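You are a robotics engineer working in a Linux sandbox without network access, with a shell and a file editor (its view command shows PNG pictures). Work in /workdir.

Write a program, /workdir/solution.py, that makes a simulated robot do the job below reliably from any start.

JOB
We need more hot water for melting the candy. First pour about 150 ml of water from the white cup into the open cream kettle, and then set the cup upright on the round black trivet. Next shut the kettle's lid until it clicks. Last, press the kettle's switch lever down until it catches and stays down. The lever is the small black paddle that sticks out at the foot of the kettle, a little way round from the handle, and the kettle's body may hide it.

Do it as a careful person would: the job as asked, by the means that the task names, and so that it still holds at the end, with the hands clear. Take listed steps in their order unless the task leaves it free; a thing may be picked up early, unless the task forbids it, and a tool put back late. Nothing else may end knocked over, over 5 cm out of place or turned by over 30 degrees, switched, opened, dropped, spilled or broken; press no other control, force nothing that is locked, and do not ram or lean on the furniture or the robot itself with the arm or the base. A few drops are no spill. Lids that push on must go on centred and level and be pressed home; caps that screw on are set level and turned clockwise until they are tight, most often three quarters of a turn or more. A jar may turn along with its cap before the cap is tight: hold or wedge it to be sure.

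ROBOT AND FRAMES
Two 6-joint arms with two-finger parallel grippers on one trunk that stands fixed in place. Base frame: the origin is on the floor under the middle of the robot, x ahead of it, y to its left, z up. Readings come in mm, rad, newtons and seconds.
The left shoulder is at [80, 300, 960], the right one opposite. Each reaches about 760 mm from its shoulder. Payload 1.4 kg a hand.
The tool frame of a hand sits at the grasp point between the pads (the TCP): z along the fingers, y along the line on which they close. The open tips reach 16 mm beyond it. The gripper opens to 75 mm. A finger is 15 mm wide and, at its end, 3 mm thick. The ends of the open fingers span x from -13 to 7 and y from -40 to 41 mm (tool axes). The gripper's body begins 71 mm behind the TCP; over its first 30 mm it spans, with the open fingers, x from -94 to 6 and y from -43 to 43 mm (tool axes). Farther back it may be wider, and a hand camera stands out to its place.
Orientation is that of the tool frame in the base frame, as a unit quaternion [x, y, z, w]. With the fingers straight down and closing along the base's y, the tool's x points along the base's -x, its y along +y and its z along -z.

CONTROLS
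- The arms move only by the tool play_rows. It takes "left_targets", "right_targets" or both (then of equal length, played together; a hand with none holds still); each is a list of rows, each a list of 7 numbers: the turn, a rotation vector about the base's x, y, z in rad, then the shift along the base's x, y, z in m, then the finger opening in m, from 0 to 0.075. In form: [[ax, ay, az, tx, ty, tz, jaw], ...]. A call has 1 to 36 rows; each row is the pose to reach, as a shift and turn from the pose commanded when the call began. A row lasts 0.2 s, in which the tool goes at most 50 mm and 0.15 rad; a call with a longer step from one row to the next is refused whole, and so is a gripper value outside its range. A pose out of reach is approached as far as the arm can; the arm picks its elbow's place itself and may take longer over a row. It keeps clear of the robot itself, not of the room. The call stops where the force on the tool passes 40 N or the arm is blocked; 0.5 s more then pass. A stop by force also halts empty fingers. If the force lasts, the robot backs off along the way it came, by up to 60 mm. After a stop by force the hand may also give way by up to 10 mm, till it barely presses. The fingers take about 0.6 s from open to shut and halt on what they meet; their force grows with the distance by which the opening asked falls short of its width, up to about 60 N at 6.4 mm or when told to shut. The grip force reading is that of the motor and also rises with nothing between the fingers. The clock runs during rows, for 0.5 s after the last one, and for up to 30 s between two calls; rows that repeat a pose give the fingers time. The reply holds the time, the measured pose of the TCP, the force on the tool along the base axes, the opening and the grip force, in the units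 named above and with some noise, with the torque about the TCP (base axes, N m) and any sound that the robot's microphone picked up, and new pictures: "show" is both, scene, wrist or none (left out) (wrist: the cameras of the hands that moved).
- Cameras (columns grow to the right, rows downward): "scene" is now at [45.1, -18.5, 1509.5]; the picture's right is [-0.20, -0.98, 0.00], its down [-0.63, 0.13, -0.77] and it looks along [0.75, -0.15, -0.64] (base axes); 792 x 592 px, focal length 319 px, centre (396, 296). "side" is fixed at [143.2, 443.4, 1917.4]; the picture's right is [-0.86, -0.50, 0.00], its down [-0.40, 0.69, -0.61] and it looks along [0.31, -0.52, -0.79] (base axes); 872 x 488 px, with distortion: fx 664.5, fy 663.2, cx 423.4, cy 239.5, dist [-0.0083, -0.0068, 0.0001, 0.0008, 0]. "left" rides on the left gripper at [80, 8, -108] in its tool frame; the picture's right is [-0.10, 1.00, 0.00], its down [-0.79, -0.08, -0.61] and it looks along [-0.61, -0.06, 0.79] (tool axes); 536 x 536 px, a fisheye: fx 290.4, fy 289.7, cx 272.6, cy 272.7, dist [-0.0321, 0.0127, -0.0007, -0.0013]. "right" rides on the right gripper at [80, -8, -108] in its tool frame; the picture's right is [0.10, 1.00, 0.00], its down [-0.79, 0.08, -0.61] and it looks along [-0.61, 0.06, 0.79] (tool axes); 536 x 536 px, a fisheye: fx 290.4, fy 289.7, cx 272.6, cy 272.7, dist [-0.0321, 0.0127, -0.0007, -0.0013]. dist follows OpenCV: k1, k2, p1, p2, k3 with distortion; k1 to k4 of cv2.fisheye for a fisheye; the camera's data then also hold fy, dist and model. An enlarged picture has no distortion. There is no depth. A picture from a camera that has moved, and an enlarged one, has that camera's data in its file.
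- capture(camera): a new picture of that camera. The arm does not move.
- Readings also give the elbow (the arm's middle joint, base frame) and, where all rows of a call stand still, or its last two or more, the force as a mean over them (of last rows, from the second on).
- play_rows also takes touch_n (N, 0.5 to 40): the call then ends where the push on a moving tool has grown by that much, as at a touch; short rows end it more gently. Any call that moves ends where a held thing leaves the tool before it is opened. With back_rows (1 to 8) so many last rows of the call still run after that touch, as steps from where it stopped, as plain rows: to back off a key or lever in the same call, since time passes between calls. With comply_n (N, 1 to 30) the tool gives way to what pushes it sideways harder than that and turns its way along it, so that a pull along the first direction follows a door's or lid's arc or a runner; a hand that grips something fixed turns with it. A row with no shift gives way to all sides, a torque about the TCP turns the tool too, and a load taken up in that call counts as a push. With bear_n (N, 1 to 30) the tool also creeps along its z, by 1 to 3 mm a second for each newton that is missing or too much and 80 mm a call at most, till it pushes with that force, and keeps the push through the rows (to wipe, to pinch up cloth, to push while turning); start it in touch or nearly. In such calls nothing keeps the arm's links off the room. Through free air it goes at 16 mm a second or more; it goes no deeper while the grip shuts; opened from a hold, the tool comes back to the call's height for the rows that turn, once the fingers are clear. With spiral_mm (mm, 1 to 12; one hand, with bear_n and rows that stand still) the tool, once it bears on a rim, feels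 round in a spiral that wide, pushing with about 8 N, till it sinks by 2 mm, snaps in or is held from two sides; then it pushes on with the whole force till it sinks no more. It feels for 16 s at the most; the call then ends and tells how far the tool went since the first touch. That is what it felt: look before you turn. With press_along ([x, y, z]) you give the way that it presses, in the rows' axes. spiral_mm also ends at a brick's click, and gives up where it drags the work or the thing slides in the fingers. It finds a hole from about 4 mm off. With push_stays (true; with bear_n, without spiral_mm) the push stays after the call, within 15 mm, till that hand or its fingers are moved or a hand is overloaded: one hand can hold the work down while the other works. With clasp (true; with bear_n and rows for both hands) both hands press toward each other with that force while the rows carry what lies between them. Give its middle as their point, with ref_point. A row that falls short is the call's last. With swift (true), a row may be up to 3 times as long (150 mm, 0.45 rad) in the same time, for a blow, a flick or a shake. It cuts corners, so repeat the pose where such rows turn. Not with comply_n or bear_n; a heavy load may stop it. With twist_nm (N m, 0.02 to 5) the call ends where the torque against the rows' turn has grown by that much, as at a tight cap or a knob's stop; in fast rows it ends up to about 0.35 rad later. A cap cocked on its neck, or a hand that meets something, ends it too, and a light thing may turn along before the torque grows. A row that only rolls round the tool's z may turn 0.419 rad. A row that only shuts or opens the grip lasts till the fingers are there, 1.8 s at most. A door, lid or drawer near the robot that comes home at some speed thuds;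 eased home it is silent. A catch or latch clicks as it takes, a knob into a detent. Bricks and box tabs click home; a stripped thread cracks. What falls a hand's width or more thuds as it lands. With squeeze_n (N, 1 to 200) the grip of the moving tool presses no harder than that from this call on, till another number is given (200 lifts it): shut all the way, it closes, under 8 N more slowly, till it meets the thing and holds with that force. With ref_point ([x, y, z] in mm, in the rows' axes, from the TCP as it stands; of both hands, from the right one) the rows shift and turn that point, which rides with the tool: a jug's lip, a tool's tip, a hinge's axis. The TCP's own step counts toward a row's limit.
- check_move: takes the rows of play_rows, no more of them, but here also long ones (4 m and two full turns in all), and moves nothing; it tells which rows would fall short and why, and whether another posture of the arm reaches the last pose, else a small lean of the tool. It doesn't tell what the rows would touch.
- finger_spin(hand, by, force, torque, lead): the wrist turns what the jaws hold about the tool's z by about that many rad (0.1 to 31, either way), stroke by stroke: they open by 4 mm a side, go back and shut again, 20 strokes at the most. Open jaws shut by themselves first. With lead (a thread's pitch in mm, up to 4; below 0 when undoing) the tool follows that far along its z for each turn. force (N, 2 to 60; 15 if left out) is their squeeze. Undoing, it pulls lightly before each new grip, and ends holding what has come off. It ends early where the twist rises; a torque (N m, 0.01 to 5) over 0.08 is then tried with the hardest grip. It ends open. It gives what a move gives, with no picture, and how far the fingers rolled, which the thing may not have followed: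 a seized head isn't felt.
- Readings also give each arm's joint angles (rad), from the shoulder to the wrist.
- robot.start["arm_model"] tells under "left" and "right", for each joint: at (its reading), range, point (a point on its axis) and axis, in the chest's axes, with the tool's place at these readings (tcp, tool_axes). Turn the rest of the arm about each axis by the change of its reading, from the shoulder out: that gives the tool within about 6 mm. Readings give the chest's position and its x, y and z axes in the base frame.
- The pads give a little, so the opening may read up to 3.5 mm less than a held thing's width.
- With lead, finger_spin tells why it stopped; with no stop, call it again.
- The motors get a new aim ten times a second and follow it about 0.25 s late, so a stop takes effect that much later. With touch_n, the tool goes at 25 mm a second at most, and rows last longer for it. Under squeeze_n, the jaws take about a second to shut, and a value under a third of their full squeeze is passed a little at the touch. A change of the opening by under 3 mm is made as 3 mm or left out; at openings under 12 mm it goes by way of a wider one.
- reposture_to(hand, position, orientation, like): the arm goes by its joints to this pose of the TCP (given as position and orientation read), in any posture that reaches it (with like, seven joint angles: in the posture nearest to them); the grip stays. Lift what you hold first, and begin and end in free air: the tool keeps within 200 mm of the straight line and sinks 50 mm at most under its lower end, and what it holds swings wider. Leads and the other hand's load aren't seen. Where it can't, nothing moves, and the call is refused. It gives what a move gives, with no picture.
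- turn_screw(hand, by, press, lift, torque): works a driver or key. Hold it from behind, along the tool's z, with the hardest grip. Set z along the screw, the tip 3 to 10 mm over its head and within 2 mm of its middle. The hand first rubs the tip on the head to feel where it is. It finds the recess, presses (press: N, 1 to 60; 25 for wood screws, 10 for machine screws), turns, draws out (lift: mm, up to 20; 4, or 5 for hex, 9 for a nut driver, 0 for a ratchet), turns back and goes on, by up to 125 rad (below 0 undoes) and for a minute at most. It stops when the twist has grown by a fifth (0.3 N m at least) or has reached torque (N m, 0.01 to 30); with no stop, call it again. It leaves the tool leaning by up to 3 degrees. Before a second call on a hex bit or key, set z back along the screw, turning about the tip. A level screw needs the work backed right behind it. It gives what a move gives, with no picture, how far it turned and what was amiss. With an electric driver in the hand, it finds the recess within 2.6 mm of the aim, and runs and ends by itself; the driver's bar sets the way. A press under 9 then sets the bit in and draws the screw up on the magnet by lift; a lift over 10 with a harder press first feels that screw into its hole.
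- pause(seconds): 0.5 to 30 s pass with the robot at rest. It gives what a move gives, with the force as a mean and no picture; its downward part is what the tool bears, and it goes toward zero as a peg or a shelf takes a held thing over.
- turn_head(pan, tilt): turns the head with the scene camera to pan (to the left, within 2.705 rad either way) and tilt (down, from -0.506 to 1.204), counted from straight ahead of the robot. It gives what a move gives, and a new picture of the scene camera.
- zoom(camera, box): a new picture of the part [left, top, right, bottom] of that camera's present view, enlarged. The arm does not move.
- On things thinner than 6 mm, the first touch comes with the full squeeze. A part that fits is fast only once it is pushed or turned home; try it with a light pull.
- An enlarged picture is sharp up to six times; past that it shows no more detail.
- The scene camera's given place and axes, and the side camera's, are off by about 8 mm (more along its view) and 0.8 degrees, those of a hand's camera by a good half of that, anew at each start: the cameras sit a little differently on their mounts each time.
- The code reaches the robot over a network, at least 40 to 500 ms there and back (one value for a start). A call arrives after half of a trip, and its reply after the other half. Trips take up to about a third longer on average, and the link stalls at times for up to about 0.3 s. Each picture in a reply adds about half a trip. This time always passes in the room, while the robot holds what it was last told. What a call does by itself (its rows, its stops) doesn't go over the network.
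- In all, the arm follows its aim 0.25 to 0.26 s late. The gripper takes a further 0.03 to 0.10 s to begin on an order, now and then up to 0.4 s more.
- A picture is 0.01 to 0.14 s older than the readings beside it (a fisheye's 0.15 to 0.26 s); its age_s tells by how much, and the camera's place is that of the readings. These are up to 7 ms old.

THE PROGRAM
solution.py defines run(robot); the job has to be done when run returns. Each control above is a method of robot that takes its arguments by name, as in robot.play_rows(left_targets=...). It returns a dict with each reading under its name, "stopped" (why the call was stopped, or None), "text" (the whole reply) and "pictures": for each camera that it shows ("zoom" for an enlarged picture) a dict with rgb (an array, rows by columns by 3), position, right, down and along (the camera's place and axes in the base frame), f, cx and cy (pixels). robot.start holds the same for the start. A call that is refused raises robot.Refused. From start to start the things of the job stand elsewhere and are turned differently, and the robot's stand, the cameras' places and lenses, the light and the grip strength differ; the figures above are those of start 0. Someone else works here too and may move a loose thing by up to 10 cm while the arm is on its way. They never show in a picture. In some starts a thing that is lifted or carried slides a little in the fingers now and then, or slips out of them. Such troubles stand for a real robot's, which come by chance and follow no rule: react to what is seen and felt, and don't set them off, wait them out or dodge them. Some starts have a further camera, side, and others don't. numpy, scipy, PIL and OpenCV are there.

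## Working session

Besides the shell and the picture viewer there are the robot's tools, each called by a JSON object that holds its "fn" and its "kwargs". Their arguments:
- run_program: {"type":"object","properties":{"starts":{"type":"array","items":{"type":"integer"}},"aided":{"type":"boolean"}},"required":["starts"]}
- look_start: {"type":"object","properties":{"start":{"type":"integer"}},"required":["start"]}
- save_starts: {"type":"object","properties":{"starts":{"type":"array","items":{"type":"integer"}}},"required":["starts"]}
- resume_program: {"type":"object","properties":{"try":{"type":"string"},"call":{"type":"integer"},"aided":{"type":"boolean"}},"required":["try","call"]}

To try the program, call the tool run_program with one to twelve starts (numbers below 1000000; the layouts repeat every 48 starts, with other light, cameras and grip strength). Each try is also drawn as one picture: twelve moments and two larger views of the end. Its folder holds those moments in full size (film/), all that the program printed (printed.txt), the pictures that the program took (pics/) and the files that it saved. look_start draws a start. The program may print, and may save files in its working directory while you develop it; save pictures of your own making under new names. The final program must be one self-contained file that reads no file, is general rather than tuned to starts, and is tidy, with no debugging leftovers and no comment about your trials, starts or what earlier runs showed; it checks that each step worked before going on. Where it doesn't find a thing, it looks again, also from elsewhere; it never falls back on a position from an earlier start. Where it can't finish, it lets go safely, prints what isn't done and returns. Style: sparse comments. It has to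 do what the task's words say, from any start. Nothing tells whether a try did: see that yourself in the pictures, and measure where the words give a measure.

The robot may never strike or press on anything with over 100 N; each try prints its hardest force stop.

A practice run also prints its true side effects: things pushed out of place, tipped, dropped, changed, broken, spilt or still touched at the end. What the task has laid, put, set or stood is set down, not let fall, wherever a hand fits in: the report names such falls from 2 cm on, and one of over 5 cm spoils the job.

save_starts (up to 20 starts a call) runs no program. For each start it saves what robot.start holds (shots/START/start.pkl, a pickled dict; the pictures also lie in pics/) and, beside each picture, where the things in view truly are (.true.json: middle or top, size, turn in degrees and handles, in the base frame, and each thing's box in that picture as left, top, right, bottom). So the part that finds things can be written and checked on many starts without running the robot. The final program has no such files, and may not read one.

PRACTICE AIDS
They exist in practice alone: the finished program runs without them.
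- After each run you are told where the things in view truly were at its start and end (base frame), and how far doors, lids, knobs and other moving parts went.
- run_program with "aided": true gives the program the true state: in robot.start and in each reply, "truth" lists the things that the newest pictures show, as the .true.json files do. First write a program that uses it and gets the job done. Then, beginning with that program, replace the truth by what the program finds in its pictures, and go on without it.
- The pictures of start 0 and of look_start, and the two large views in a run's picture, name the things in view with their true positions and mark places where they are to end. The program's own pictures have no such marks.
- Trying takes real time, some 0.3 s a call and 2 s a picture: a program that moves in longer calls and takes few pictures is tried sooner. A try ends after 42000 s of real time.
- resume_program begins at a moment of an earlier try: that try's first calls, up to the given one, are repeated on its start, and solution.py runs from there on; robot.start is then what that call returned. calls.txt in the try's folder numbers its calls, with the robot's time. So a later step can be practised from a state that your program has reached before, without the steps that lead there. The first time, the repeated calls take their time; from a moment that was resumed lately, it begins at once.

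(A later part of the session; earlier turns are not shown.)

{"fn": "run_program", "kwargs": {"starts": [4328,2749,6415,6275,9120,2676,1170,3606,744,4895,5454,695]}}

```text
start 4328: the program ran to its end; ended at 262 s after 88 calls; force stops 0; side effects: none; picture: runs/044_start4328/film.png
truly, at the start (base frame, mm): white cup middle [417.0, -119.0, 958.0], turned -93.0 degrees; kettle middle [600.0, 30.0, 1024.0], turned 110.0 degrees; trivet middle [566.0, -309.0, 919.0], turned 32.0 degrees; kettle lid middle [592.0, 50.0, 1182.0], turned to 82.0 degrees (shut 0.0, open 82.0); kettle switch middle [683.0, 85.0, 948.0], turned to 0.0 degrees (shut 0.0, open 14.0); oven temperature dial middle [365.0, 303.0, 816.0], turned to -0.0 degrees (shut 0.0, open 260.0); hob four zone key middle [472.0, 343.0, 916.0], slid to -0.0 (shut 0.0, open 2.0); hob two zone key middle [472.0, 423.0, 916.0], slid to -0.0 (shut 0.0, open 2.0); hob one zone key middle [472.0, 463.0, 916.0], slid to -0.0 (shut 0.0, open 2.0); hob plus key middle [472.0, 523.0, 916.0], slid to -0.0 (shut 0.0, open 2.0); hob minus key middle [472.0, 563.0, 916.0], slid to -0.0 (shut 0.0, open 2.0); hob power key middle [472.0, 603.0, 916.0], slid to -0.0 (shut 0.0, open 2.0); oven mode dial middle [365.0, 643.0, 816.0], turned to -0.0 degrees (shut 0.0, open 270.0); oven door middle [394.0, 473.0, 530.0], turned to -0.0 degrees (shut 0.0, open 88.0); kettle base middle [611.0, 0.0, 921.0], turned -71.0 degrees; kitchen unit cupboard door middle [427.0, -105.0, 515.0], turned to 0.0 degrees (shut 0.0, open 94.0)
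truly, at the end (base frame, mm): white cup middle [572.0, -310.0, 976.0], turned -122.0 degrees; kettle middle [600.0, 30.0, 1024.0], turned 110.0 degrees; trivet middle [566.0, -309.0, 919.0], turned 31.0 degrees; kettle lid middle [609.0, 3.0, 1125.0], turned to -0.0 degrees (shut 0.0, open 82.0); kettle switch middle [682.0, 84.0, 939.0], turned to 14.0 degrees (shut 0.0, open 14.0); hob one zone key middle [472.0, 463.0, 916.0], slid to -0.0 (shut 0.0, open 2.0); hob plus key middle [472.0, 523.0, 916.0], slid to -0.0 (shut 0.0, open 2.0); hob two zone key middle [472.0, 423.0, 916.0], slid to -0.0 (shut 0.0, open 2.0); hob minus key middle [472.0, 563.0, 916.0], slid to -0.0 (shut 0.0, open 2.0); hob three zone key middle [472.0, 383.0, 916.0], slid to -0.0 (shut 0.0, open 2.0); hob power key middle [472.0, 603.0, 916.0], slid to -0.0 (shut 0.0, open 2.0); hob four zone key middle [472.0, 343.0, 916.0], slid to -0.0 (shut 0.0, open 2.0); oven mode dial middle [365.0, 643.0, 816.0], turned to -0.0 degrees (shut 0.0, open 270.0); oven temperature dial middle [365.0, 303.0, 816.0], turned to -0.0 degrees (shut 0.0, open 260.0)
truly, parts that move: kettle lid turns from 0 (shut) to 82 (open) degrees: 82 at the start, -0 to 82 on the way, -0 at the end; kettle switch turns from 0 (shut) to 14 (open) degrees: 0 at the start, 0 to 14 on the way, 14 at the end; oven temperature dial turns from 0 (shut) to 260 (open) degrees: -0 at the start, -0 to -0 on the way, -0 at the end; hob four zone key slides from 0 (shut) to 2 (open) mm: -0 at the start, -0 to -0 on the way, -0 at the end; hob two zone key slides from 0 (shut) to 2 (open) mm: -0 at the start, -0 to -0 on the way, -0 at the end; hob one zone key slides from 0 (shut) to 2 (open) mm: -0 at the start, -0 to -0 on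 the way, -0 at the end; hob plus key slides from 0 (shut) to 2 (open) mm: -0 at the start, -0 to -0 on the way, -0 at the end; hob minus key slides from 0 (shut) to 2 (open) mm: -0 at the start, -0 to -0 on the way, -0 at the end
Poured about 149 ml.
Done.

start 2749: the program ran to its end; ended at 269 s after 92 calls; force stops 0; side effects: none; picture: runs/044_start2749/film.png
truly, at the start (base frame, mm): white cup middle [460.0, -90.0, 958.0], turned 180.0 degrees; kettle middle [600.0, 130.0, 1024.0], turned 110.0 degrees; trivet middle [481.0, -300.0, 919.0], turned 117.0 degrees; kettle lid middle [592.0, 150.0, 1182.0], turned to 82.0 degrees (shut 0.0, open 82.0); kettle switch middle [683.0, 185.0, 948.0], turned to 0.0 degrees (shut 0.0, open 14.0); oven temperature dial middle [365.0, 403.0, 816.0], turned to 0.0 degrees (shut 0.0, open 260.0); hob four zone key middle [472.0, 443.0, 916.0], slid to -0.0 (shut 0.0, open 2.0); hob three zone key middle [472.0, 483.0, 916.0], slid to -0.0 (shut 0.0, open 2.0); hob two zone key middle [472.0, 523.0, 916.0], slid to -0.0 (shut 0.0, open 2.0); hob one zone key middle [472.0, 563.0, 916.0], slid to -0.0 (shut 0.0, open 2.0); hob plus key middle [472.0, 623.0, 916.0], slid to -0.0 (shut 0.0, open 2.0); kettle base middle [611.0, 100.0, 921.0], turned -71.0 degrees; hob minus key middle [472.0, 663.0, 916.0], slid to -0.0 (shut 0.0, open 2.0); hob power key middle [472.0, 703.0, 916.0], slid to -0.0 (shut 0.0, open 2.0); oven mode dial middle [365.0, 743.0, 816.0], turned to -0.0 degrees (shut 0.0, open 270.0)
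truly, at the end (base frame, mm): white cup middle [486.0, -303.0, 976.0], turned 146.0 degrees; kettle middle [600.0, 130.0, 1024.0], turned 110.0 degrees; trivet middle [481.0, -300.0, 919.0], turned 117.0 degrees; kettle lid middle [609.0, 103.0, 1125.0], turned to -0.0 degrees (shut 0.0, open 82.0); kettle switch middle [681.0, 184.0, 939.0], turned to 14.0 degrees (shut 0.0, open 14.0); hob three zone key middle [472.0, 483.0, 916.0], slid to -0.0 (shut 0.0, open 2.0); hob four zone key middle [472.0, 443.0, 916.0], slid to -0.0 (shut 0.0, open 2.0); hob two zone key middle [472.0, 523.0, 916.0], slid to -0.0 (shut 0.0, open 2.0); hob one zone key middle [472.0, 563.0, 916.0], slid to -0.0 (shut 0.0, open 2.0); oven temperature dial middle [365.0, 403.0, 816.0], turned to 0.0 degrees (shut 0.0, open 260.0); hob plus key middle [472.0, 623.0, 916.0], slid to -0.0 (shut 0.0, open 2.0); hob minus key middle [472.0, 663.0, 916.0], slid to -0.0 (shut 0.0, open 2.0)
truly, parts that move: kettle lid turns from 0 (shut) to 82 (open) degrees: 82 at the start, -0 to 82 on the way, -0 at the end; kettle switch turns from 0 (shut) to 14 (open) degrees: 0 at the start, 0 to 14 on the way, 14 at the end; oven temperature dial turns from 0 (shut) to 260 (open) degrees: 0 at the start, 0 to 0 on the way, 0 at the end; hob four zone key slides from 0 (shut) to 2 (open) mm: -0 at the start, -0 to -0 on the way, -0 at the end; hob three zone key slides from 0 (shut) to 2 (open) mm: -0 at the start, -0 to -0 on the way, -0 at the end; hob two zone key slides from 0 (shut) to 2 (open) mm: -0 at the start, -0 to -0 on the way, -0 at the end; hob one zone key slides from 0 (shut) to 2 (open) mm: -0 at the start, -0 to -0 on the way, -0 at the end; hob plus key slides from 0 (shut) to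 2 (open) mm: -0 at the start, -0 to -0 on the way, -0 at the end
Poured about 149 ml.
Done.

start 6415: the program ran to its end; ended at 273 s after 90 calls; force stops 0; side effects: none; picture: runs/044_start6415/film.png
truly, at the start (base frame, mm): white cup middle [429.0, 27.0, 958.0], turned 175.0 degrees; kettle middle [600.0, 130.0, 1024.0], turned 110.0 degrees; trivet middle [450.0, -282.0, 919.0], turned -176.0 degrees; kettle lid middle [592.0, 150.0, 1182.0], turned to 82.0 degrees (shut 0.0, open 82.0); kettle switch middle [683.0, 185.0, 948.0], turned to 0.0 degrees (shut 0.0, open 14.0); oven temperature dial middle [365.0, 403.0, 816.0], turned to -0.0 degrees (shut 0.0, open 260.0); hob four zone key middle [472.0, 443.0, 916.0], slid to -0.0 (shut 0.0, open 2.0); hob three zone key middle [472.0, 483.0, 916.0], slid to -0.0 (shut 0.0, open 2.0); hob two zone key middle [472.0, 523.0, 916.0], slid to -0.0 (shut 0.0, open 2.0); hob one zone key middle [472.0, 563.0, 916.0], slid to -0.0 (shut 0.0, open 2.0); hob plus key middle [472.0, 623.0, 916.0], slid to -0.0 (shut 0.0, open 2.0); kettle base middle [611.0, 100.0, 921.0], turned -71.0 degrees; hob minus key middle [472.0, 663.0, 916.0], slid to -0.0 (shut 0.0, open 2.0)
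truly, at the end (base frame, mm): white cup middle [457.0, -285.0, 976.0], turned 121.0 degrees; kettle middle [600.0, 130.0, 1024.0], turned 110.0 degrees; trivet middle [450.0, -282.0, 919.0], turned -176.0 degrees; kettle lid middle [609.0, 103.0, 1125.0], turned to -0.0 degrees (shut 0.0, open 82.0); kettle switch middle [682.0, 184.0, 939.0], turned to 14.0 degrees (shut 0.0, open 14.0); hob three zone key middle [472.0, 483.0, 916.0], slid to -0.0 (shut 0.0, open 2.0); hob two zone key middle [472.0, 523.0, 916.0], slid to -0.0 (shut 0.0, open 2.0); hob four zone key middle [472.0, 443.0, 916.0], slid to -0.0 (shut 0.0, open 2.0); hob one zone key middle [472.0, 563.0, 916.0], slid to -0.0 (shut 0.0, open 2.0); oven temperature dial middle [365.0, 403.0, 816.0], turned to -0.0 degrees (shut 0.0, open 260.0); hob plus key middle [472.0, 623.0, 916.0], slid to -0.0 (shut 0.0, open 2.0); hob minus key middle [472.0, 663.0, 916.0], slid to -0.0 (shut 0.0, open 2.0)
truly, parts that move: kettle lid turns from 0 (shut) to 82 (open) degrees: 82 at the start, -0 to 82 on the way, -0 at the end; kettle switch turns from 0 (shut) to 14 (open) degrees: 0 at the start, 0 to 14 on the way, 14 at the end; oven temperature dial turns from 0 (shut) to 260 (open) degrees: -0 at the start, -0 to -0 on the way, -0 at the end; hob four zone key slides from 0 (shut) to 2 (open) mm: -0 at the start, -0 to -0 on the way, -0 at the end; hob three zone key slides from 0 (shut) to 2 (open) mm: -0 at the start, -0 to -0 on the way, -0 at the end; hob two zone key slides from 0 (shut) to 2 (open) mm: -0 at the start, -0 to -0 on the way, -0 at the end; hob one zone key slides from 0 (shut) to 2 (open) mm: -0 at the start, -0 to -0 on the way, -0 at the end; hob plus key slides from 0 (shut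) to 2 (open) mm: -0 at the start, -0 to -0 on the way, -0 at the end
Poured about 146 ml.
Done.

start 6275: the program ran to its end; ended at 240 s after 87 calls; force stops 0; side effects: none; picture: runs/044_start6275/film.png
truly, at the start (base frame, mm): white cup middle [422.0, -34.0, 958.0], turned -176.0 degrees; kettle middle [550.0, 180.0, 1024.0], turned 110.0 degrees; trivet middle [426.0, -239.0, 919.0], turned -127.0 degrees; kettle lid middle [542.0, 200.0, 1182.0], turned to 82.0 degrees (shut 0.0, open 82.0); kettle switch middle [633.0, 235.0, 948.0], turned to 0.0 degrees (shut 0.0, open 14.0); hob four zone key middle [422.0, 493.0, 916.0], slid to -0.0 (shut 0.0, open 2.0); oven temperature dial middle [315.0, 453.0, 816.0], turned to -0.0 degrees (shut 0.0, open 260.0); hob three zone key middle [422.0, 533.0, 916.0], slid to -0.0 (shut 0.0, open 2.0); kettle base middle [561.0, 150.0, 921.0], turned -71.0 degrees; hob two zone key middle [422.0, 573.0, 916.0], slid to -0.0 (shut 0.0, open 2.0); hob one zone key middle [422.0, 613.0, 916.0], slid to -0.0 (shut 0.0, open 2.0); hob plus key middle [422.0, 673.0, 916.0], slid to -0.0 (shut 0.0, open 2.0); hob minus key middle [422.0, 713.0, 916.0], slid to -0.0 (shut 0.0, open 2.0)
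truly, at the end (base frame, mm): white cup middle [433.0, -239.0, 976.0], turned 142.0 degrees; kettle middle [550.0, 180.0, 1024.0], turned 110.0 degrees; trivet middle [426.0, -239.0, 919.0], turned -127.0 degrees; kettle lid middle [559.0, 153.0, 1125.0], turned to -0.0 degrees (shut 0.0, open 82.0); kettle switch middle [632.0, 234.0, 939.0], turned to 14.0 degrees (shut 0.0, open 14.0); hob four zone key middle [422.0, 493.0, 916.0], slid to -0.0 (shut 0.0, open 2.0); hob three zone key middle [422.0, 533.0, 916.0], slid to -0.0 (shut 0.0, open 2.0); hob two zone key middle [422.0, 573.0, 916.0], slid to -0.0 (shut 0.0, open 2.0); hob one zone key middle [422.0, 613.0, 916.0], slid to -0.0 (shut 0.0, open 2.0); oven temperature dial middle [315.0, 453.0, 816.0], turned to -0.0 degrees (shut 0.0, open 260.0); hob plus key middle [422.0, 673.0, 916.0], slid to -0.0 (shut 0.0, open 2.0); hob power key middle [422.0, 753.0, 916.0], slid to -0.0 (shut 0.0, open 2.0); oven mode dial middle [315.0, 793.0, 816.0], turned to -0.0 degrees (shut 0.0, open 270.0)
truly, parts that move: kettle lid turns from 0 (shut) to 82 (open) degrees: 82 at the start, -0 to 82 on the way, -0 at the end; kettle switch turns from 0 (shut) to 14 (open) degrees: 0 at the start, 0 to 14 on the way, 14 at the end; hob four zone key slides from 0 (shut) to 2 (open) mm: -0 at the start, -0 to -0 on the way, -0 at the end; oven temperature dial turns from 0 (shut) to 260 (open) degrees: -0 at the start, -0 to -0 on the way, -0 at the end; hob three zone key slides from 0 (shut) to 2 (open) mm: -0 at the start, -0 to -0 on the way, -0 at the end; hob two zone key slides from 0 (shut) to 2 (open) mm: -0 at the start, -0 to -0 on the way, -0 at the end; hob one zone key slides from 0 (shut) to 2 (open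) mm: -0 at the start, -0 to -0 on the way, -0 at the end; hob plus key slides from 0 (shut) to 2 (open) mm: -0 at the start, -0 to -0 on the way, -0 at the end
Poured about 149 ml.
Done.

start 9120: the program ran to its end; ended at 252 s after 86 calls; force stops 0; side effects: none; picture: runs/044_start9120/film.png
truly, at the start (base frame, mm): white cup middle [369.0, -110.0, 958.0], turned -11.0 degrees; kettle middle [550.0, 80.0, 1024.0], turned 110.0 degrees; trivet middle [451.0, -326.0, 919.0], turned -154.0 degrees; kettle lid middle [542.0, 100.0, 1182.0], turned to 82.0 degrees (shut 0.0, open 82.0); kettle switch middle [633.0, 135.0, 948.0], turned to 0.0 degrees (shut 0.0, open 14.0); hob four zone key middle [422.0, 393.0, 916.0], slid to -0.0 (shut 0.0, open 2.0); hob three zone key middle [422.0, 433.0, 916.0], slid to -0.0 (shut 0.0, open 2.0); oven temperature dial middle [315.0, 353.0, 816.0], turned to -0.0 degrees (shut 0.0, open 260.0); hob two zone key middle [422.0, 473.0, 916.0], slid to -0.0 (shut 0.0, open 2.0); hob one zone key middle [422.0, 513.0, 916.0], slid to -0.0 (shut 0.0, open 2.0); hob plus key middle [422.0, 573.0, 916.0], slid to -0.0 (shut 0.0, open 2.0); hob minus key middle [422.0, 613.0, 916.0], slid to -0.0 (shut 0.0, open 2.0); kettle base middle [561.0, 50.0, 921.0], turned -71.0 degrees; hob power key middle [422.0, 653.0, 916.0], slid to -0.0 (shut 0.0, open 2.0); oven mode dial middle [315.0, 693.0, 816.0], turned to -0.0 degrees (shut 0.0, open 270.0)
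truly, at the end (base frame, mm): white cup middle [460.0, -326.0, 976.0], turned -54.0 degrees; kettle middle [550.0, 80.0, 1024.0], turned 110.0 degrees; trivet middle [451.0, -326.0, 919.0], turned -154.0 degrees; kettle lid middle [559.0, 53.0, 1125.0], turned to -0.0 degrees (shut 0.0, open 82.0); kettle switch middle [632.0, 134.0, 939.0], turned to 14.0 degrees (shut 0.0, open 14.0); hob two zone key middle [422.0, 473.0, 916.0], slid to -0.0 (shut 0.0, open 2.0); hob one zone key middle [422.0, 513.0, 916.0], slid to -0.0 (shut 0.0, open 2.0); hob three zone key middle [422.0, 433.0, 916.0], slid to -0.0 (shut 0.0, open 2.0); hob four zone key middle [422.0, 393.0, 916.0], slid to -0.0 (shut 0.0, open 2.0); hob plus key middle [422.0, 573.0, 916.0], slid to -0.0 (shut 0.0, open 2.0); hob minus key middle [422.0, 613.0, 916.0], slid to -0.0 (shut 0.0, open 2.0); oven temperature dial middle [315.0, 353.0, 816.0], turned to -0.0 degrees (shut 0.0, open 260.0)
truly, parts that move: kettle lid turns from 0 (shut) to 82 (open) degrees: 82 at the start, -0 to 82 on the way, -0 at the end; kettle switch turns from 0 (shut) to 14 (open) degrees: 0 at the start, 0 to 14 on the way, 14 at the end; hob four zone key slides from 0 (shut) to 2 (open) mm: -0 at the start, -0 to -0 on the way, -0 at the end; hob three zone key slides from 0 (shut) to 2 (open) mm: -0 at the start, -0 to -0 on the way, -0 at the end; oven temperature dial turns from 0 (shut) to 260 (open) degrees: -0 at the start, -0 to -0 on the way, -0 at the end; hob two zone key slides from 0 (shut) to 2 (open) mm: -0 at the start, -0 to -0 on the way, -0 at the end; hob one zone key slides from 0 (shut) to 2 (open) mm: -0 at the start, -0 to -0 on the way, -0 at the end; hob plus key slides from 0 (shut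) to 2 (open) mm: -0 at the start, -0 to -0 on the way, -0 at the end
Poured about 143 ml.
Done.

start 2676: the program ran to its end; ended at 236 s after 87 calls; force stops 0; side effects: none; picture: runs/044_start2676/film.png
truly, at the start (base frame, mm): white cup middle [464.0, -78.0, 958.0], turned 90.0 degrees; kettle middle [550.0, 130.0, 1024.0], turned 110.0 degrees; trivet middle [425.0, -273.0, 919.0], turned 61.0 degrees; kettle lid middle [542.0, 150.0, 1182.0], turned to 82.0 degrees (shut 0.0, open 82.0); kettle switch middle [633.0, 185.0, 948.0], turned to 0.0 degrees (shut 0.0, open 14.0); hob four zone key middle [422.0, 443.0, 916.0], slid to -0.0 (shut 0.0, open 2.0); oven temperature dial middle [315.0, 403.0, 816.0], turned to 0.0 degrees (shut 0.0, open 260.0); hob three zone key middle [422.0, 483.0, 916.0], slid to -0.0 (shut 0.0, open 2.0); hob two zone key middle [422.0, 523.0, 916.0], slid to -0.0 (shut 0.0, open 2.0); hob one zone key middle [422.0, 563.0, 916.0], slid to -0.0 (shut 0.0, open 2.0); kettle base middle [561.0, 100.0, 921.0], turned -71.0 degrees; hob plus key middle [422.0, 623.0, 916.0], slid to -0.0 (shut 0.0, open 2.0); hob minus key middle [422.0, 663.0, 916.0], slid to -0.0 (shut 0.0, open 2.0); hob power key middle [422.0, 703.0, 916.0], slid to -0.0 (shut 0.0, open 2.0)
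truly, at the end (base frame, mm): white cup middle [436.0, -274.0, 976.0], turned 55.0 degrees; kettle middle [550.0, 130.0, 1024.0], turned 110.0 degrees; trivet middle [425.0, -273.0, 919.0], turned 61.0 degrees; kettle lid middle [559.0, 103.0, 1125.0], turned to -0.0 degrees (shut 0.0, open 82.0); kettle switch middle [632.0, 184.0, 939.0], turned to 14.0 degrees (shut 0.0, open 14.0); hob three zone key middle [422.0, 483.0, 916.0], slid to -0.0 (shut 0.0, open 2.0); hob two zone key middle [422.0, 523.0, 916.0], slid to -0.0 (shut 0.0, open 2.0); hob four zone key middle [422.0, 443.0, 916.0], slid to -0.0 (shut 0.0, open 2.0); hob one zone key middle [422.0, 563.0, 916.0], slid to -0.0 (shut 0.0, open 2.0); hob plus key middle [422.0, 623.0, 916.0], slid to -0.0 (shut 0.0, open 2.0); oven temperature dial middle [315.0, 403.0, 816.0], turned to 0.0 degrees (shut 0.0, open 260.0); hob minus key middle [422.0, 663.0, 916.0], slid to -0.0 (shut 0.0, open 2.0); hob power key middle [422.0, 703.0, 916.0], slid to -0.0 (shut 0.0, open 2.0)
truly, parts that move: kettle lid turns from 0 (shut) to 82 (open) degrees: 82 at the start, -0 to 82 on the way, -0 at the end; kettle switch turns from 0 (shut) to 14 (open) degrees: 0 at the start, 0 to 14 on the way, 14 at the end; hob four zone key slides from 0 (shut) to 2 (open) mm: -0 at the start, -0 to -0 on the way, -0 at the end; oven temperature dial turns from 0 (shut) to 260 (open) degrees: 0 at the start, 0 to 0 on the way, 0 at the end; hob three zone key slides from 0 (shut) to 2 (open) mm: -0 at the start, -0 to -0 on the way, -0 at the end; hob two zone key slides from 0 (shut) to 2 (open) mm: -0 at the start, -0 to -0 on the way, -0 at the end; hob one zone key slides from 0 (shut) to 2 (open) mm: -0 at the start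, -0 to -0 on the way, -0 at the end; hob plus key slides from 0 (shut) to 2 (open) mm: -0 at the start, -0 to -0 on the way, -0 at the end
Poured about 148 ml.
Done.

start 1170: the program ran to its end; ended at 266 s after 88 calls; force stops 0; side effects: none; picture: runs/044_start1170/film.png
truly, at the start (base frame, mm): white cup middle [428.0, -72.0, 958.0], turned -89.0 degrees; kettle middle [550.0, 180.0, 1024.0], turned 110.0 degrees; trivet middle [546.0, -268.0, 919.0], turned 16.0 degrees; kettle lid middle [542.0, 200.0, 1182.0], turned to 82.0 degrees (shut 0.0, open 82.0); kettle switch middle [633.0, 235.0, 948.0], turned to 0.0 degrees (shut 0.0, open 14.0); hob four zone key middle [422.0, 493.0, 916.0], slid to -0.0 (shut 0.0, open 2.0); oven temperature dial middle [315.0, 453.0, 816.0], turned to -0.0 degrees (shut 0.0, open 260.0); hob three zone key middle [422.0, 533.0, 916.0], slid to -0.0 (shut 0.0, open 2.0); hob two zone key middle [422.0, 573.0, 916.0], slid to -0.0 (shut 0.0, open 2.0); kettle base middle [561.0, 150.0, 921.0], turned -71.0 degrees; hob one zone key middle [422.0, 613.0, 916.0], slid to -0.0 (shut 0.0, open 2.0); hob plus key middle [422.0, 673.0, 916.0], slid to -0.0 (shut 0.0, open 2.0); hob minus key middle [422.0, 713.0, 916.0], slid to -0.0 (shut 0.0, open 2.0)
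truly, at the end (base frame, mm): white cup middle [554.0, -270.0, 976.0], turned -126.0 degrees; kettle middle [550.0, 180.0, 1024.0], turned 110.0 degrees; trivet middle [546.0, -268.0, 919.0], turned 16.0 degrees; kettle lid middle [559.0, 153.0, 1125.0], turned to -0.0 degrees (shut 0.0, open 82.0); kettle switch middle [632.0, 234.0, 939.0], turned to 14.0 degrees (shut 0.0, open 14.0); hob four zone key middle [422.0, 493.0, 916.0], slid to -0.0 (shut 0.0, open 2.0); hob three zone key middle [422.0, 533.0, 916.0], slid to -0.0 (shut 0.0, open 2.0); hob two zone key middle [422.0, 573.0, 916.0], slid to -0.0 (shut 0.0, open 2.0); hob one zone key middle [422.0, 613.0, 916.0], slid to -0.0 (shut 0.0, open 2.0); oven temperature dial middle [315.0, 453.0, 816.0], turned to -0.0 degrees (shut 0.0, open 260.0)
truly, parts that move: kettle lid turns from 0 (shut) to 82 (open) degrees: 82 at the start, -0 to 82 on the way, -0 at the end; kettle switch turns from 0 (shut) to 14 (open) degrees: 0 at the start, 0 to 14 on the way, 14 at the end; hob four zone key slides from 0 (shut) to 2 (open) mm: -0 at the start, -0 to -0 on the way, -0 at the end; oven temperature dial turns from 0 (shut) to 260 (open) degrees: -0 at the start, -0 to -0 on the way, -0 at the end; hob three zone key slides from 0 (shut) to 2 (open) mm: -0 at the start, -0 to -0 on the way, -0 at the end; hob two zone key slides from 0 (shut) to 2 (open) mm: -0 at the start, -0 to -0 on the way, -0 at the end; hob one zone key slides from 0 (shut) to 2 (open) mm: -0 at the start, -0 to -0 on the way, -0 at the end; hob plus key slides from 0 (shut) to 2 (open) mm: -0 at the start, -0 to -0 on the way, -0 at the end
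Poured about 151 ml.
Done.

start 3606: the program ran to its end; ended at 307 s after 111 calls; force stops 0; side effects: none; picture: runs/044_start3606/film.png
truly, at the start (base frame, mm): white cup middle [455.0, -34.0, 958.0], turned 74.0 degrees; kettle middle [550.0, 180.0, 1024.0], turned 110.0 degrees; trivet middle [522.0, -259.0, 919.0], turned -177.0 degrees; kettle lid middle [542.0, 200.0, 1182.0], turned to 82.0 degrees (shut 0.0, open 82.0); kettle switch middle [633.0, 235.0, 948.0], turned to 0.0 degrees (shut 0.0, open 14.0); hob four zone key middle [422.0, 493.0, 916.0], slid to -0.0 (shut 0.0, open 2.0); oven temperature dial middle [315.0, 453.0, 816.0], turned to -0.0 degrees (shut 0.0, open 260.0); hob three zone key middle [422.0, 533.0, 916.0], slid to -0.0 (shut 0.0, open 2.0); kettle base middle [561.0, 150.0, 921.0], turned -71.0 degrees; hob two zone key middle [422.0, 573.0, 916.0], slid to -0.0 (shut 0.0, open 2.0); hob one zone key middle [422.0, 613.0, 916.0], slid to -0.0 (shut 0.0, open 2.0); hob plus key middle [422.0, 673.0, 916.0], slid to -0.0 (shut 0.0, open 2.0); hob minus key middle [422.0, 713.0, 916.0], slid to -0.0 (shut 0.0, open 2.0)
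truly, at the end (base frame, mm): white cup middle [534.0, -261.0, 976.0], turned 28.0 degrees; kettle middle [550.0, 180.0, 1024.0], turned 110.0 degrees; trivet middle [522.0, -259.0, 919.0], turned -177.0 degrees; kettle lid middle [559.0, 153.0, 1125.0], turned to -0.0 degrees (shut 0.0, open 82.0); kettle switch middle [632.0, 234.0, 939.0], turned to 14.0 degrees (shut 0.0, open 14.0); hob four zone key middle [422.0, 493.0, 916.0], slid to -0.0 (shut 0.0, open 2.0); hob three zone key middle [422.0, 533.0, 916.0], slid to -0.0 (shut 0.0, open 2.0); hob two zone key middle [422.0, 573.0, 916.0], slid to -0.0 (shut 0.0, open 2.0); oven temperature dial middle [315.0, 453.0, 816.0], turned to -0.0 degrees (shut 0.0, open 260.0); hob one zone key middle [422.0, 613.0, 916.0], slid to -0.0 (shut 0.0, open 2.0)
truly, parts that move: kettle lid turns from 0 (shut) to 82 (open) degrees: 82 at the start, -0 to 82 on the way, -0 at the end; kettle switch turns from 0 (shut) to 14 (open) degrees: 0 at the start, 0 to 14 on the way, 14 at the end; hob four zone key slides from 0 (shut) to 2 (open) mm: -0 at the start, -0 to -0 on the way, -0 at the end; oven temperature dial turns from 0 (shut) to 260 (open) degrees: -0 at the start, -0 to -0 on the way, -0 at the end; hob three zone key slides from 0 (shut) to 2 (open) mm: -0 at the start, -0 to -0 on the way, -0 at the end; hob two zone key slides from 0 (shut) to 2 (open) mm: -0 at the start, -0 to -0 on the way, -0 at the end; hob one zone key slides from 0 (shut) to 2 (open) mm: -0 at the start, -0 to -0 on the way, -0 at the end; hob plus key slides from 0 (shut) to 2 (open) mm: -0 at the start, -0 to -0 on the way, -0 at the end
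Poured about 146 ml.
Done.

start 744: the program ran to its end; ended at 293 s after 98 calls; force stops 0; side effects: none; picture: runs/044_start744/film.png
truly, at the start (base frame, mm): white cup middle [420.0, -120.0, 958.0], turned -99.0 degrees; kettle middle [600.0, 30.0, 1024.0], turned 110.0 degrees; trivet middle [618.0, -301.0, 919.0], turned 148.0 degrees; kettle lid middle [592.0, 50.0, 1182.0], turned to 81.8 degrees (shut 0.0, open 82.0); kettle switch middle [682.0, 85.0, 948.0], turned to 0.0 degrees (shut 0.0, open 14.0); oven temperature dial middle [365.0, 303.0, 816.0], turned to 0.0 degrees (shut 0.0, open 260.0); hob four zone key middle [472.0, 343.0, 916.0], slid to -0.0 (shut 0.0, open 2.0); hob one zone key middle [472.0, 463.0, 916.0], slid to -0.0 (shut 0.0, open 2.0); hob plus key middle [472.0, 523.0, 916.0], slid to -0.0 (shut 0.0, open 2.0); hob minus key middle [472.0, 563.0, 916.0], slid to -0.0 (shut 0.0, open 2.0); hob power key middle [472.0, 603.0, 916.0], slid to -0.0 (shut 0.0, open 2.0); oven mode dial middle [365.0, 643.0, 816.0], turned to -0.0 degrees (shut 0.0, open 270.0); oven door middle [394.0, 473.0, 530.0], turned to -0.0 degrees (shut 0.0, open 88.0); kettle base middle [611.0, 0.0, 921.0], turned -71.0 degrees; kitchen unit cupboard door middle [427.0, -105.0, 515.0], turned to 0.0 degrees (shut 0.0, open 94.0)
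truly, at the end (base frame, mm): white cup middle [622.0, -302.0, 976.0], turned -134.0 degrees; kettle middle [600.0, 29.0, 1024.0], turned 110.0 degrees; trivet middle [618.0, -301.0, 919.0], turned 148.0 degrees; kettle lid middle [609.0, 3.0, 1125.0], turned to -0.0 degrees (shut 0.0, open 82.0); kettle switch middle [682.0, 84.0, 939.0], turned to 14.0 degrees (shut 0.0, open 14.0); hob one zone key middle [472.0, 463.0, 916.0], slid to -0.0 (shut 0.0, open 2.0); hob plus key middle [472.0, 523.0, 916.0], slid to -0.0 (shut 0.0, open 2.0); hob two zone key middle [472.0, 423.0, 916.0], slid to -0.0 (shut 0.0, open 2.0); hob minus key middle [472.0, 563.0, 916.0], slid to -0.0 (shut 0.0, open 2.0); hob three zone key middle [472.0, 383.0, 916.0], slid to -0.0 (shut 0.0, open 2.0); hob power key middle [472.0, 603.0, 916.0], slid to -0.0 (shut 0.0, open 2.0); hob four zone key middle [472.0, 343.0, 916.0], slid to -0.0 (shut 0.0, open 2.0); oven mode dial middle [365.0, 643.0, 816.0], turned to -0.0 degrees (shut 0.0, open 270.0); oven temperature dial middle [365.0, 303.0, 816.0], turned to 0.0 degrees (shut 0.0, open 260.0)
truly, parts that move: kettle lid turns from 0 (shut) to 82 (open) degrees: 81.8 at the start, -0 to 81.8 on the way, -0 at the end; kettle switch turns from 0 (shut) to 14 (open) degrees: 0 at the start, 0 to 14 on the way, 14 at the end; oven temperature dial turns from 0 (shut) to 260 (open) degrees: 0 at the start, 0 to 0 on the way, 0 at the end; hob four zone key slides from 0 (shut) to 2 (open) mm: -0 at the start, -0 to -0 on the way, -0 at the end; hob one zone key slides from 0 (shut) to 2 (open) mm: -0 at the start, -0 to -0 on the way, -0 at the end; hob plus key slides from 0 (shut) to 2 (open) mm: -0 at the start, -0 to -0 on the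 way, -0 at the end; hob minus key slides from 0 (shut) to 2 (open) mm: -0 at the start, -0 to -0 on the way, -0 at the end; hob power key slides from 0 (shut) to 2 (open) mm: -0 at the start, -0 to -0 on the way, -0 at the end
Poured about 153 ml.
Done.

start 4895: the program ran to its end; ended at 302 s after 95 calls; force stops 0; side effects: none; picture: runs/044_start4895/film.png
truly, at the start (base frame, mm): white cup middle [426.0, -76.0, 958.0], turned 96.0 degrees; kettle middle [550.0, 130.0, 1024.0], turned 110.0 degrees; trivet middle [431.0, -244.0, 919.0], turned 82.0 degrees; kettle lid middle [542.0, 150.0, 1182.0], turned to 82.0 degrees (shut 0.0, open 82.0); kettle switch middle [633.0, 185.0, 948.0], turned to 0.0 degrees (shut 0.0, open 14.0); hob four zone key middle [422.0, 443.0, 916.0], slid to -0.0 (shut 0.0, open 2.0); oven temperature dial middle [315.0, 403.0, 816.0], turned to -0.0 degrees (shut 0.0, open 260.0); hob three zone key middle [422.0, 483.0, 916.0], slid to -0.0 (shut 0.0, open 2.0); hob two zone key middle [422.0, 523.0, 916.0], slid to -0.0 (shut 0.0, open 2.0); hob one zone key middle [422.0, 563.0, 916.0], slid to -0.0 (shut 0.0, open 2.0); kettle base middle [561.0, 100.0, 921.0], turned -71.0 degrees; hob plus key middle [422.0, 623.0, 916.0], slid to -0.0 (shut 0.0, open 2.0); hob minus key middle [422.0, 663.0, 916.0], slid to -0.0 (shut 0.0, open 2.0); hob power key middle [422.0, 703.0, 916.0], slid to -0.0 (shut 0.0, open 2.0)
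truly, at the end (base frame, mm): white cup middle [439.0, -245.0, 976.0], turned 62.0 degrees; kettle middle [550.0, 130.0, 1024.0], turned 110.0 degrees; trivet middle [431.0, -244.0, 919.0], turned 82.0 degrees; kettle lid middle [559.0, 103.0, 1125.0], turned to -0.0 degrees (shut 0.0, open 82.0); kettle switch middle [632.0, 184.0, 939.0], turned to 14.0 degrees (shut 0.0, open 14.0); hob three zone key middle [422.0, 483.0, 916.0], slid to -0.0 (shut 0.0, open 2.0); hob two zone key middle [422.0, 523.0, 916.0], slid to -0.0 (shut 0.0, open 2.0); hob four zone key middle [422.0, 443.0, 916.0], slid to -0.0 (shut 0.0, open 2.0); hob one zone key middle [422.0, 563.0, 916.0], slid to -0.0 (shut 0.0, open 2.0); hob plus key middle [422.0, 623.0, 916.0], slid to -0.0 (shut 0.0, open 2.0); oven temperature dial middle [315.0, 403.0, 816.0], turned to -0.0 degrees (shut 0.0, open 260.0)
truly, parts that move: kettle lid turns from 0 (shut) to 82 (open) degrees: 82 at the start, -0 to 82 on the way, -0 at the end; kettle switch turns from 0 (shut) to 14 (open) degrees: 0 at the start, 0 to 14 on the way, 14 at the end; hob four zone key slides from 0 (shut) to 2 (open) mm: -0 at the start, -0 to -0 on the way, -0 at the end; oven temperature dial turns from 0 (shut) to 260 (open) degrees: -0 at the start, -0 to -0 on the way, -0 at the end; hob three zone key slides from 0 (shut) to 2 (open) mm: -0 at the start, -0 to -0 on the way, -0 at the end; hob two zone key slides from 0 (shut) to 2 (open) mm: -0 at the start, -0 to -0 on the way, -0 at the end; hob one zone key slides from 0 (shut) to 2 (open) mm: -0 at the start, -0 to -0 on the way, -0 at the end; hob plus key slides from 0 (shut) to 2 (open) mm: -0 at the start, -0 to -0 on the way, -0 at the end
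Poured about 157 ml.
Done.

start 5454: the program ran to its end; ended at 309 s after 103 calls; force stops 0; side effects: none; picture: runs/044_start5454/film.png
truly, at the start (base frame, mm): white cup middle [433.0, -67.0, 958.0], turned 175.0 degrees; kettle middle [600.0, 130.0, 1024.0], turned 110.0 degrees; trivet middle [556.0, -295.0, 919.0], turned 46.0 degrees; kettle lid middle [592.0, 150.0, 1182.0], turned to 82.0 degrees (shut 0.0, open 82.0); kettle switch middle [683.0, 185.0, 948.0], turned to 0.0 degrees (shut 0.0, open 14.0); oven temperature dial middle [365.0, 403.0, 816.0], turned to -0.0 degrees (shut 0.0, open 260.0); hob four zone key middle [472.0, 443.0, 916.0], slid to -0.0 (shut 0.0, open 2.0); hob three zone key middle [472.0, 483.0, 916.0], slid to -0.0 (shut 0.0, open 2.0); hob two zone key middle [472.0, 523.0, 916.0], slid to -0.0 (shut 0.0, open 2.0); hob one zone key middle [472.0, 563.0, 916.0], slid to -0.0 (shut 0.0, open 2.0); hob plus key middle [472.0, 623.0, 916.0], slid to -0.0 (shut 0.0, open 2.0); kettle base middle [611.0, 100.0, 921.0], turned -71.0 degrees; hob minus key middle [472.0, 663.0, 916.0], slid to -0.0 (shut 0.0, open 2.0)
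truly, at the end (base frame, mm): white cup middle [564.0, -301.0, 976.0], turned 138.0 degrees; kettle middle [600.0, 130.0, 1024.0], turned 110.0 degrees; trivet middle [556.0, -295.0, 919.0], turned 46.0 degrees; kettle lid middle [609.0, 103.0, 1125.0], turned to -0.0 degrees (shut 0.0, open 82.0); kettle switch middle [682.0, 184.0, 939.0], turned to 14.0 degrees (shut 0.0, open 14.0); hob three zone key middle [472.0, 483.0, 916.0], slid to -0.0 (shut 0.0, open 2.0); hob four zone key middle [472.0, 443.0, 916.0], slid to -0.0 (shut 0.0, open 2.0); hob two zone key middle [472.0, 523.0, 916.0], slid to -0.0 (shut 0.0, open 2.0); hob one zone key middle [472.0, 563.0, 916.0], slid to -0.0 (shut 0.0, open 2.0); oven temperature dial middle [365.0, 403.0, 816.0], turned to -0.0 degrees (shut 0.0, open 260.0); hob plus key middle [472.0, 623.0, 916.0], slid to -0.0 (shut 0.0, open 2.0); hob minus key middle [472.0, 663.0, 916.0], slid to -0.0 (shut 0.0, open 2.0)
truly, parts that move: kettle lid turns from 0 (shut) to 82 (open) degrees: 82 at the start, -0 to 82 on the way, -0 at the end; kettle switch turns from 0 (shut) to 14 (open) degrees: 0 at the start, 0 to 14 on the way, 14 at the end; oven temperature dial turns from 0 (shut) to 260 (open) degrees: -0 at the start, -0 to -0 on the way, -0 at the end; hob four zone key slides from 0 (shut) to 2 (open) mm: -0 at the start, -0 to -0 on the way, -0 at the end; hob three zone key slides from 0 (shut) to 2 (open) mm: -0 at the start, -0 to -0 on the way, -0 at the end; hob two zone key slides from 0 (shut) to 2 (open) mm: -0 at the start, -0 to -0 on the way, -0 at the end; hob one zone key slides from 0 (shut) to 2 (open) mm: -0 at the start, -0 to -0 on the way, -0 at the end; hob plus key slides from 0 (shut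) to 2 (open) mm: -0 at the start, -0 to -0 on the way, -0 at the end
Setback: the cup has slipped out
Poured about 147 ml.
Done.

start 695: the program ran to its end; ended at 251 s after 92 calls; force stops 0; side effects: none; picture: runs/044_start695/film.png
truly, at the start (base frame, mm): white cup middle [430.0, -185.0, 958.0], turned 53.0 degrees; kettle middle [600.0, 130.0, 1024.0], turned 110.0 degrees; trivet middle [626.0, -220.0, 919.0], turned 14.0 degrees; kettle lid middle [592.0, 150.0, 1182.0], turned to 81.8 degrees (shut 0.0, open 82.0); kettle switch middle [682.0, 185.0, 948.0], turned to 0.0 degrees (shut 0.0, open 14.0); oven temperature dial middle [365.0, 403.0, 816.0], turned to 0.0 degrees (shut 0.0, open 260.0); hob four zone key middle [472.0, 443.0, 916.0], slid to -0.0 (shut 0.0, open 2.0); hob three zone key middle [472.0, 483.0, 916.0], slid to -0.0 (shut 0.0, open 2.0); hob two zone key middle [472.0, 523.0, 916.0], slid to -0.0 (shut 0.0, open 2.0); hob one zone key middle [472.0, 563.0, 916.0], slid to -0.0 (shut 0.0, open 2.0); hob plus key middle [472.0, 623.0, 916.0], slid to -0.0 (shut 0.0, open 2.0); kettle base middle [611.0, 100.0, 921.0], turned -71.0 degrees; hob minus key middle [472.0, 663.0, 916.0], slid to -0.0 (shut 0.0, open 2.0); hob power key middle [472.0, 703.0, 916.0], slid to -0.0 (shut 0.0, open 2.0)
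truly, at the end (base frame, mm): white cup middle [635.0, -220.0, 976.0], turned 32.0 degrees; kettle middle [600.0, 130.0, 1024.0], turned 110.0 degrees; trivet middle [626.0, -220.0, 919.0], turned 14.0 degrees; kettle lid middle [609.0, 103.0, 1125.0], turned to -0.0 degrees (shut 0.0, open 82.0); kettle switch middle [682.0, 184.0, 939.0], turned to 14.0 degrees (shut 0.0, open 14.0); hob three zone key middle [472.0, 483.0, 916.0], slid to -0.0 (shut 0.0, open 2.0); hob four zone key middle [472.0, 443.0, 916.0], slid to -0.0 (shut 0.0, open 2.0); hob two zone key middle [472.0, 523.0, 916.0], slid to -0.0 (shut 0.0, open 2.0); hob one zone key middle [472.0, 563.0, 916.0], slid to -0.0 (shut 0.0, open 2.0); oven temperature dial middle [365.0, 403.0, 816.0], turned to 0.0 degrees (shut 0.0, open 260.0); hob plus key middle [472.0, 623.0, 916.0], slid to -0.0 (shut 0.0, open 2.0); hob minus key middle [472.0, 663.0, 916.0], slid to -0.0 (shut 0.0, open 2.0); hob power key middle [472.0, 703.0, 916.0], slid to -0.0 (shut 0.0, open 2.0); oven mode dial middle [365.0, 743.0, 816.0], turned to -0.0 degrees (shut 0.0, open 270.0)
truly, parts that move: kettle lid turns from 0 (shut) to 82 (open) degrees: 81.8 at the start, -0 to 81.8 on the way, -0 at the end; kettle switch turns from 0 (shut) to 14 (open) degrees: 0 at the start, 0 to 14 on the way, 14 at the end; oven temperature dial turns from 0 (shut) to 260 (open) degrees: 0 at the start, 0 to 0 on the way, 0 at the end; hob four zone key slides from 0 (shut) to 2 (open) mm: -0 at the start, -0 to -0 on the way, -0 at the end; hob three zone key slides from 0 (shut) to 2 (open) mm: -0 at the start, -0 to -0 on the way, -0 at the end; hob two zone key slides from 0 (shut) to 2 (open) mm: -0 at the start, -0 to -0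 on the way, -0 at the end; hob one zone key slides from 0 (shut) to 2 (open) mm: -0 at the start, -0 to -0 on the way, -0 at the end; hob plus key slides from 0 (shut) to 2 (open) mm: -0 at the start, -0 to -0 on the way, -0 at the end
Poured about 145 ml.
Done.
```

View /workdir/runs/044_start5454/film.png

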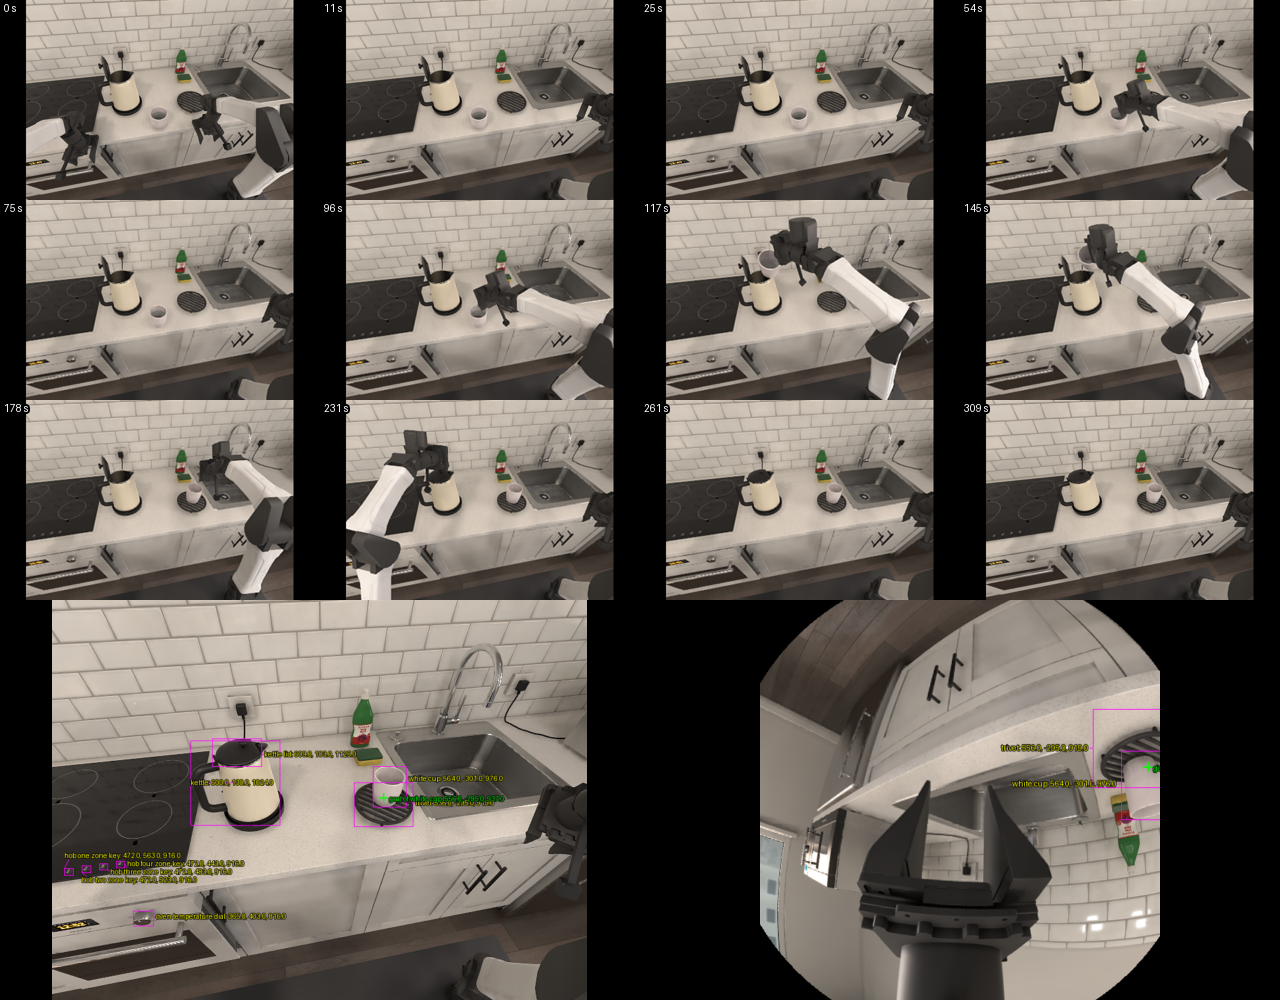

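```bash
cd /workdir && md5sum solution.py dev/S.py && cat runs/044_start5454/printed.txt && ls runs/044_start5454 && ls runs/044_start5454/pics/*.png | xargs -n1 basename | tr '\n' ' '; echo; sed -n 8,50p runs/044_start5454/calls.txt | tr '\n' ';'
```

```text
84a17c243bd7eb76baf3a3af3ca569a5  solution.py
84a17c243bd7eb76baf3a3af3ca569a5  dev/S.py
Setback: the cup has slipped out
Poured about 147 ml.
Done.
calls.txt
film
film.png
pics
printed.txt
solution.py
000_left.png 000_right.png 000_scene.png 000_side.png 007_scene.png 008_zoom.png 009_scene.png 010_zoom.png 011_scene.png 012_zoom.png 016_right.png 019_right.png 030_zoom.png 031_zoom.png 033_zoom.png 037_right.png 040_right.png 047_right.png 050_zoom.png 051_zoom.png 059_zoom.png 062_zoom.png 063_zoom.png 065_zoom.png 075_zoom.png 076_zoom.png 077_zoom.png 082_zoom.png 085_left.png 089_left.png 093_left.png 108_zoom.png 110_left.png 115_left.png 118_left.png 126_left.png 
8 23.2 s zoom;9 25.3 s capture;10 27.3 s zoom;11 41.0 s play_rows;12 42.8 s play_rows;13 43.1 s capture;14 48.5 s play_rows;15 48.8 s capture;16 54.1 s play_rows;17 55.5 s play_rows;18 57.9 s play_rows;19 60.9 s play_rows;20 62.6 s play_rows;21 64.7 s play_rows;22 69.4 s play_rows;23 69.8 s zoom;24 74.8 s zoom;25 76.3 s zoom;26 88.5 s play_rows;27 90.3 s play_rows;28 90.7 s capture;29 95.7 s play_rows;30 96.0 s capture;31 101.3 s play_rows;32 102.8 s play_rows;33 105.0 s play_rows;34 107.8 s play_rows;35 108.1 s capture;36 116.6 s play_rows;37 117.0 s zoom;38 119.2 s zoom;39 133.7 s play_rows;40 137.7 s play_rows;41 140.7 s play_rows;42 144.8 s play_rows;43 151.1 s play_rows;44 151.5 s zoom;45 159.8 s play_rows;46 160.1 s zoom;47 161.6 s zoom;48 164.7 s play_rows;49 165.0 s zoom;50 168.2 s play_rows;
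```

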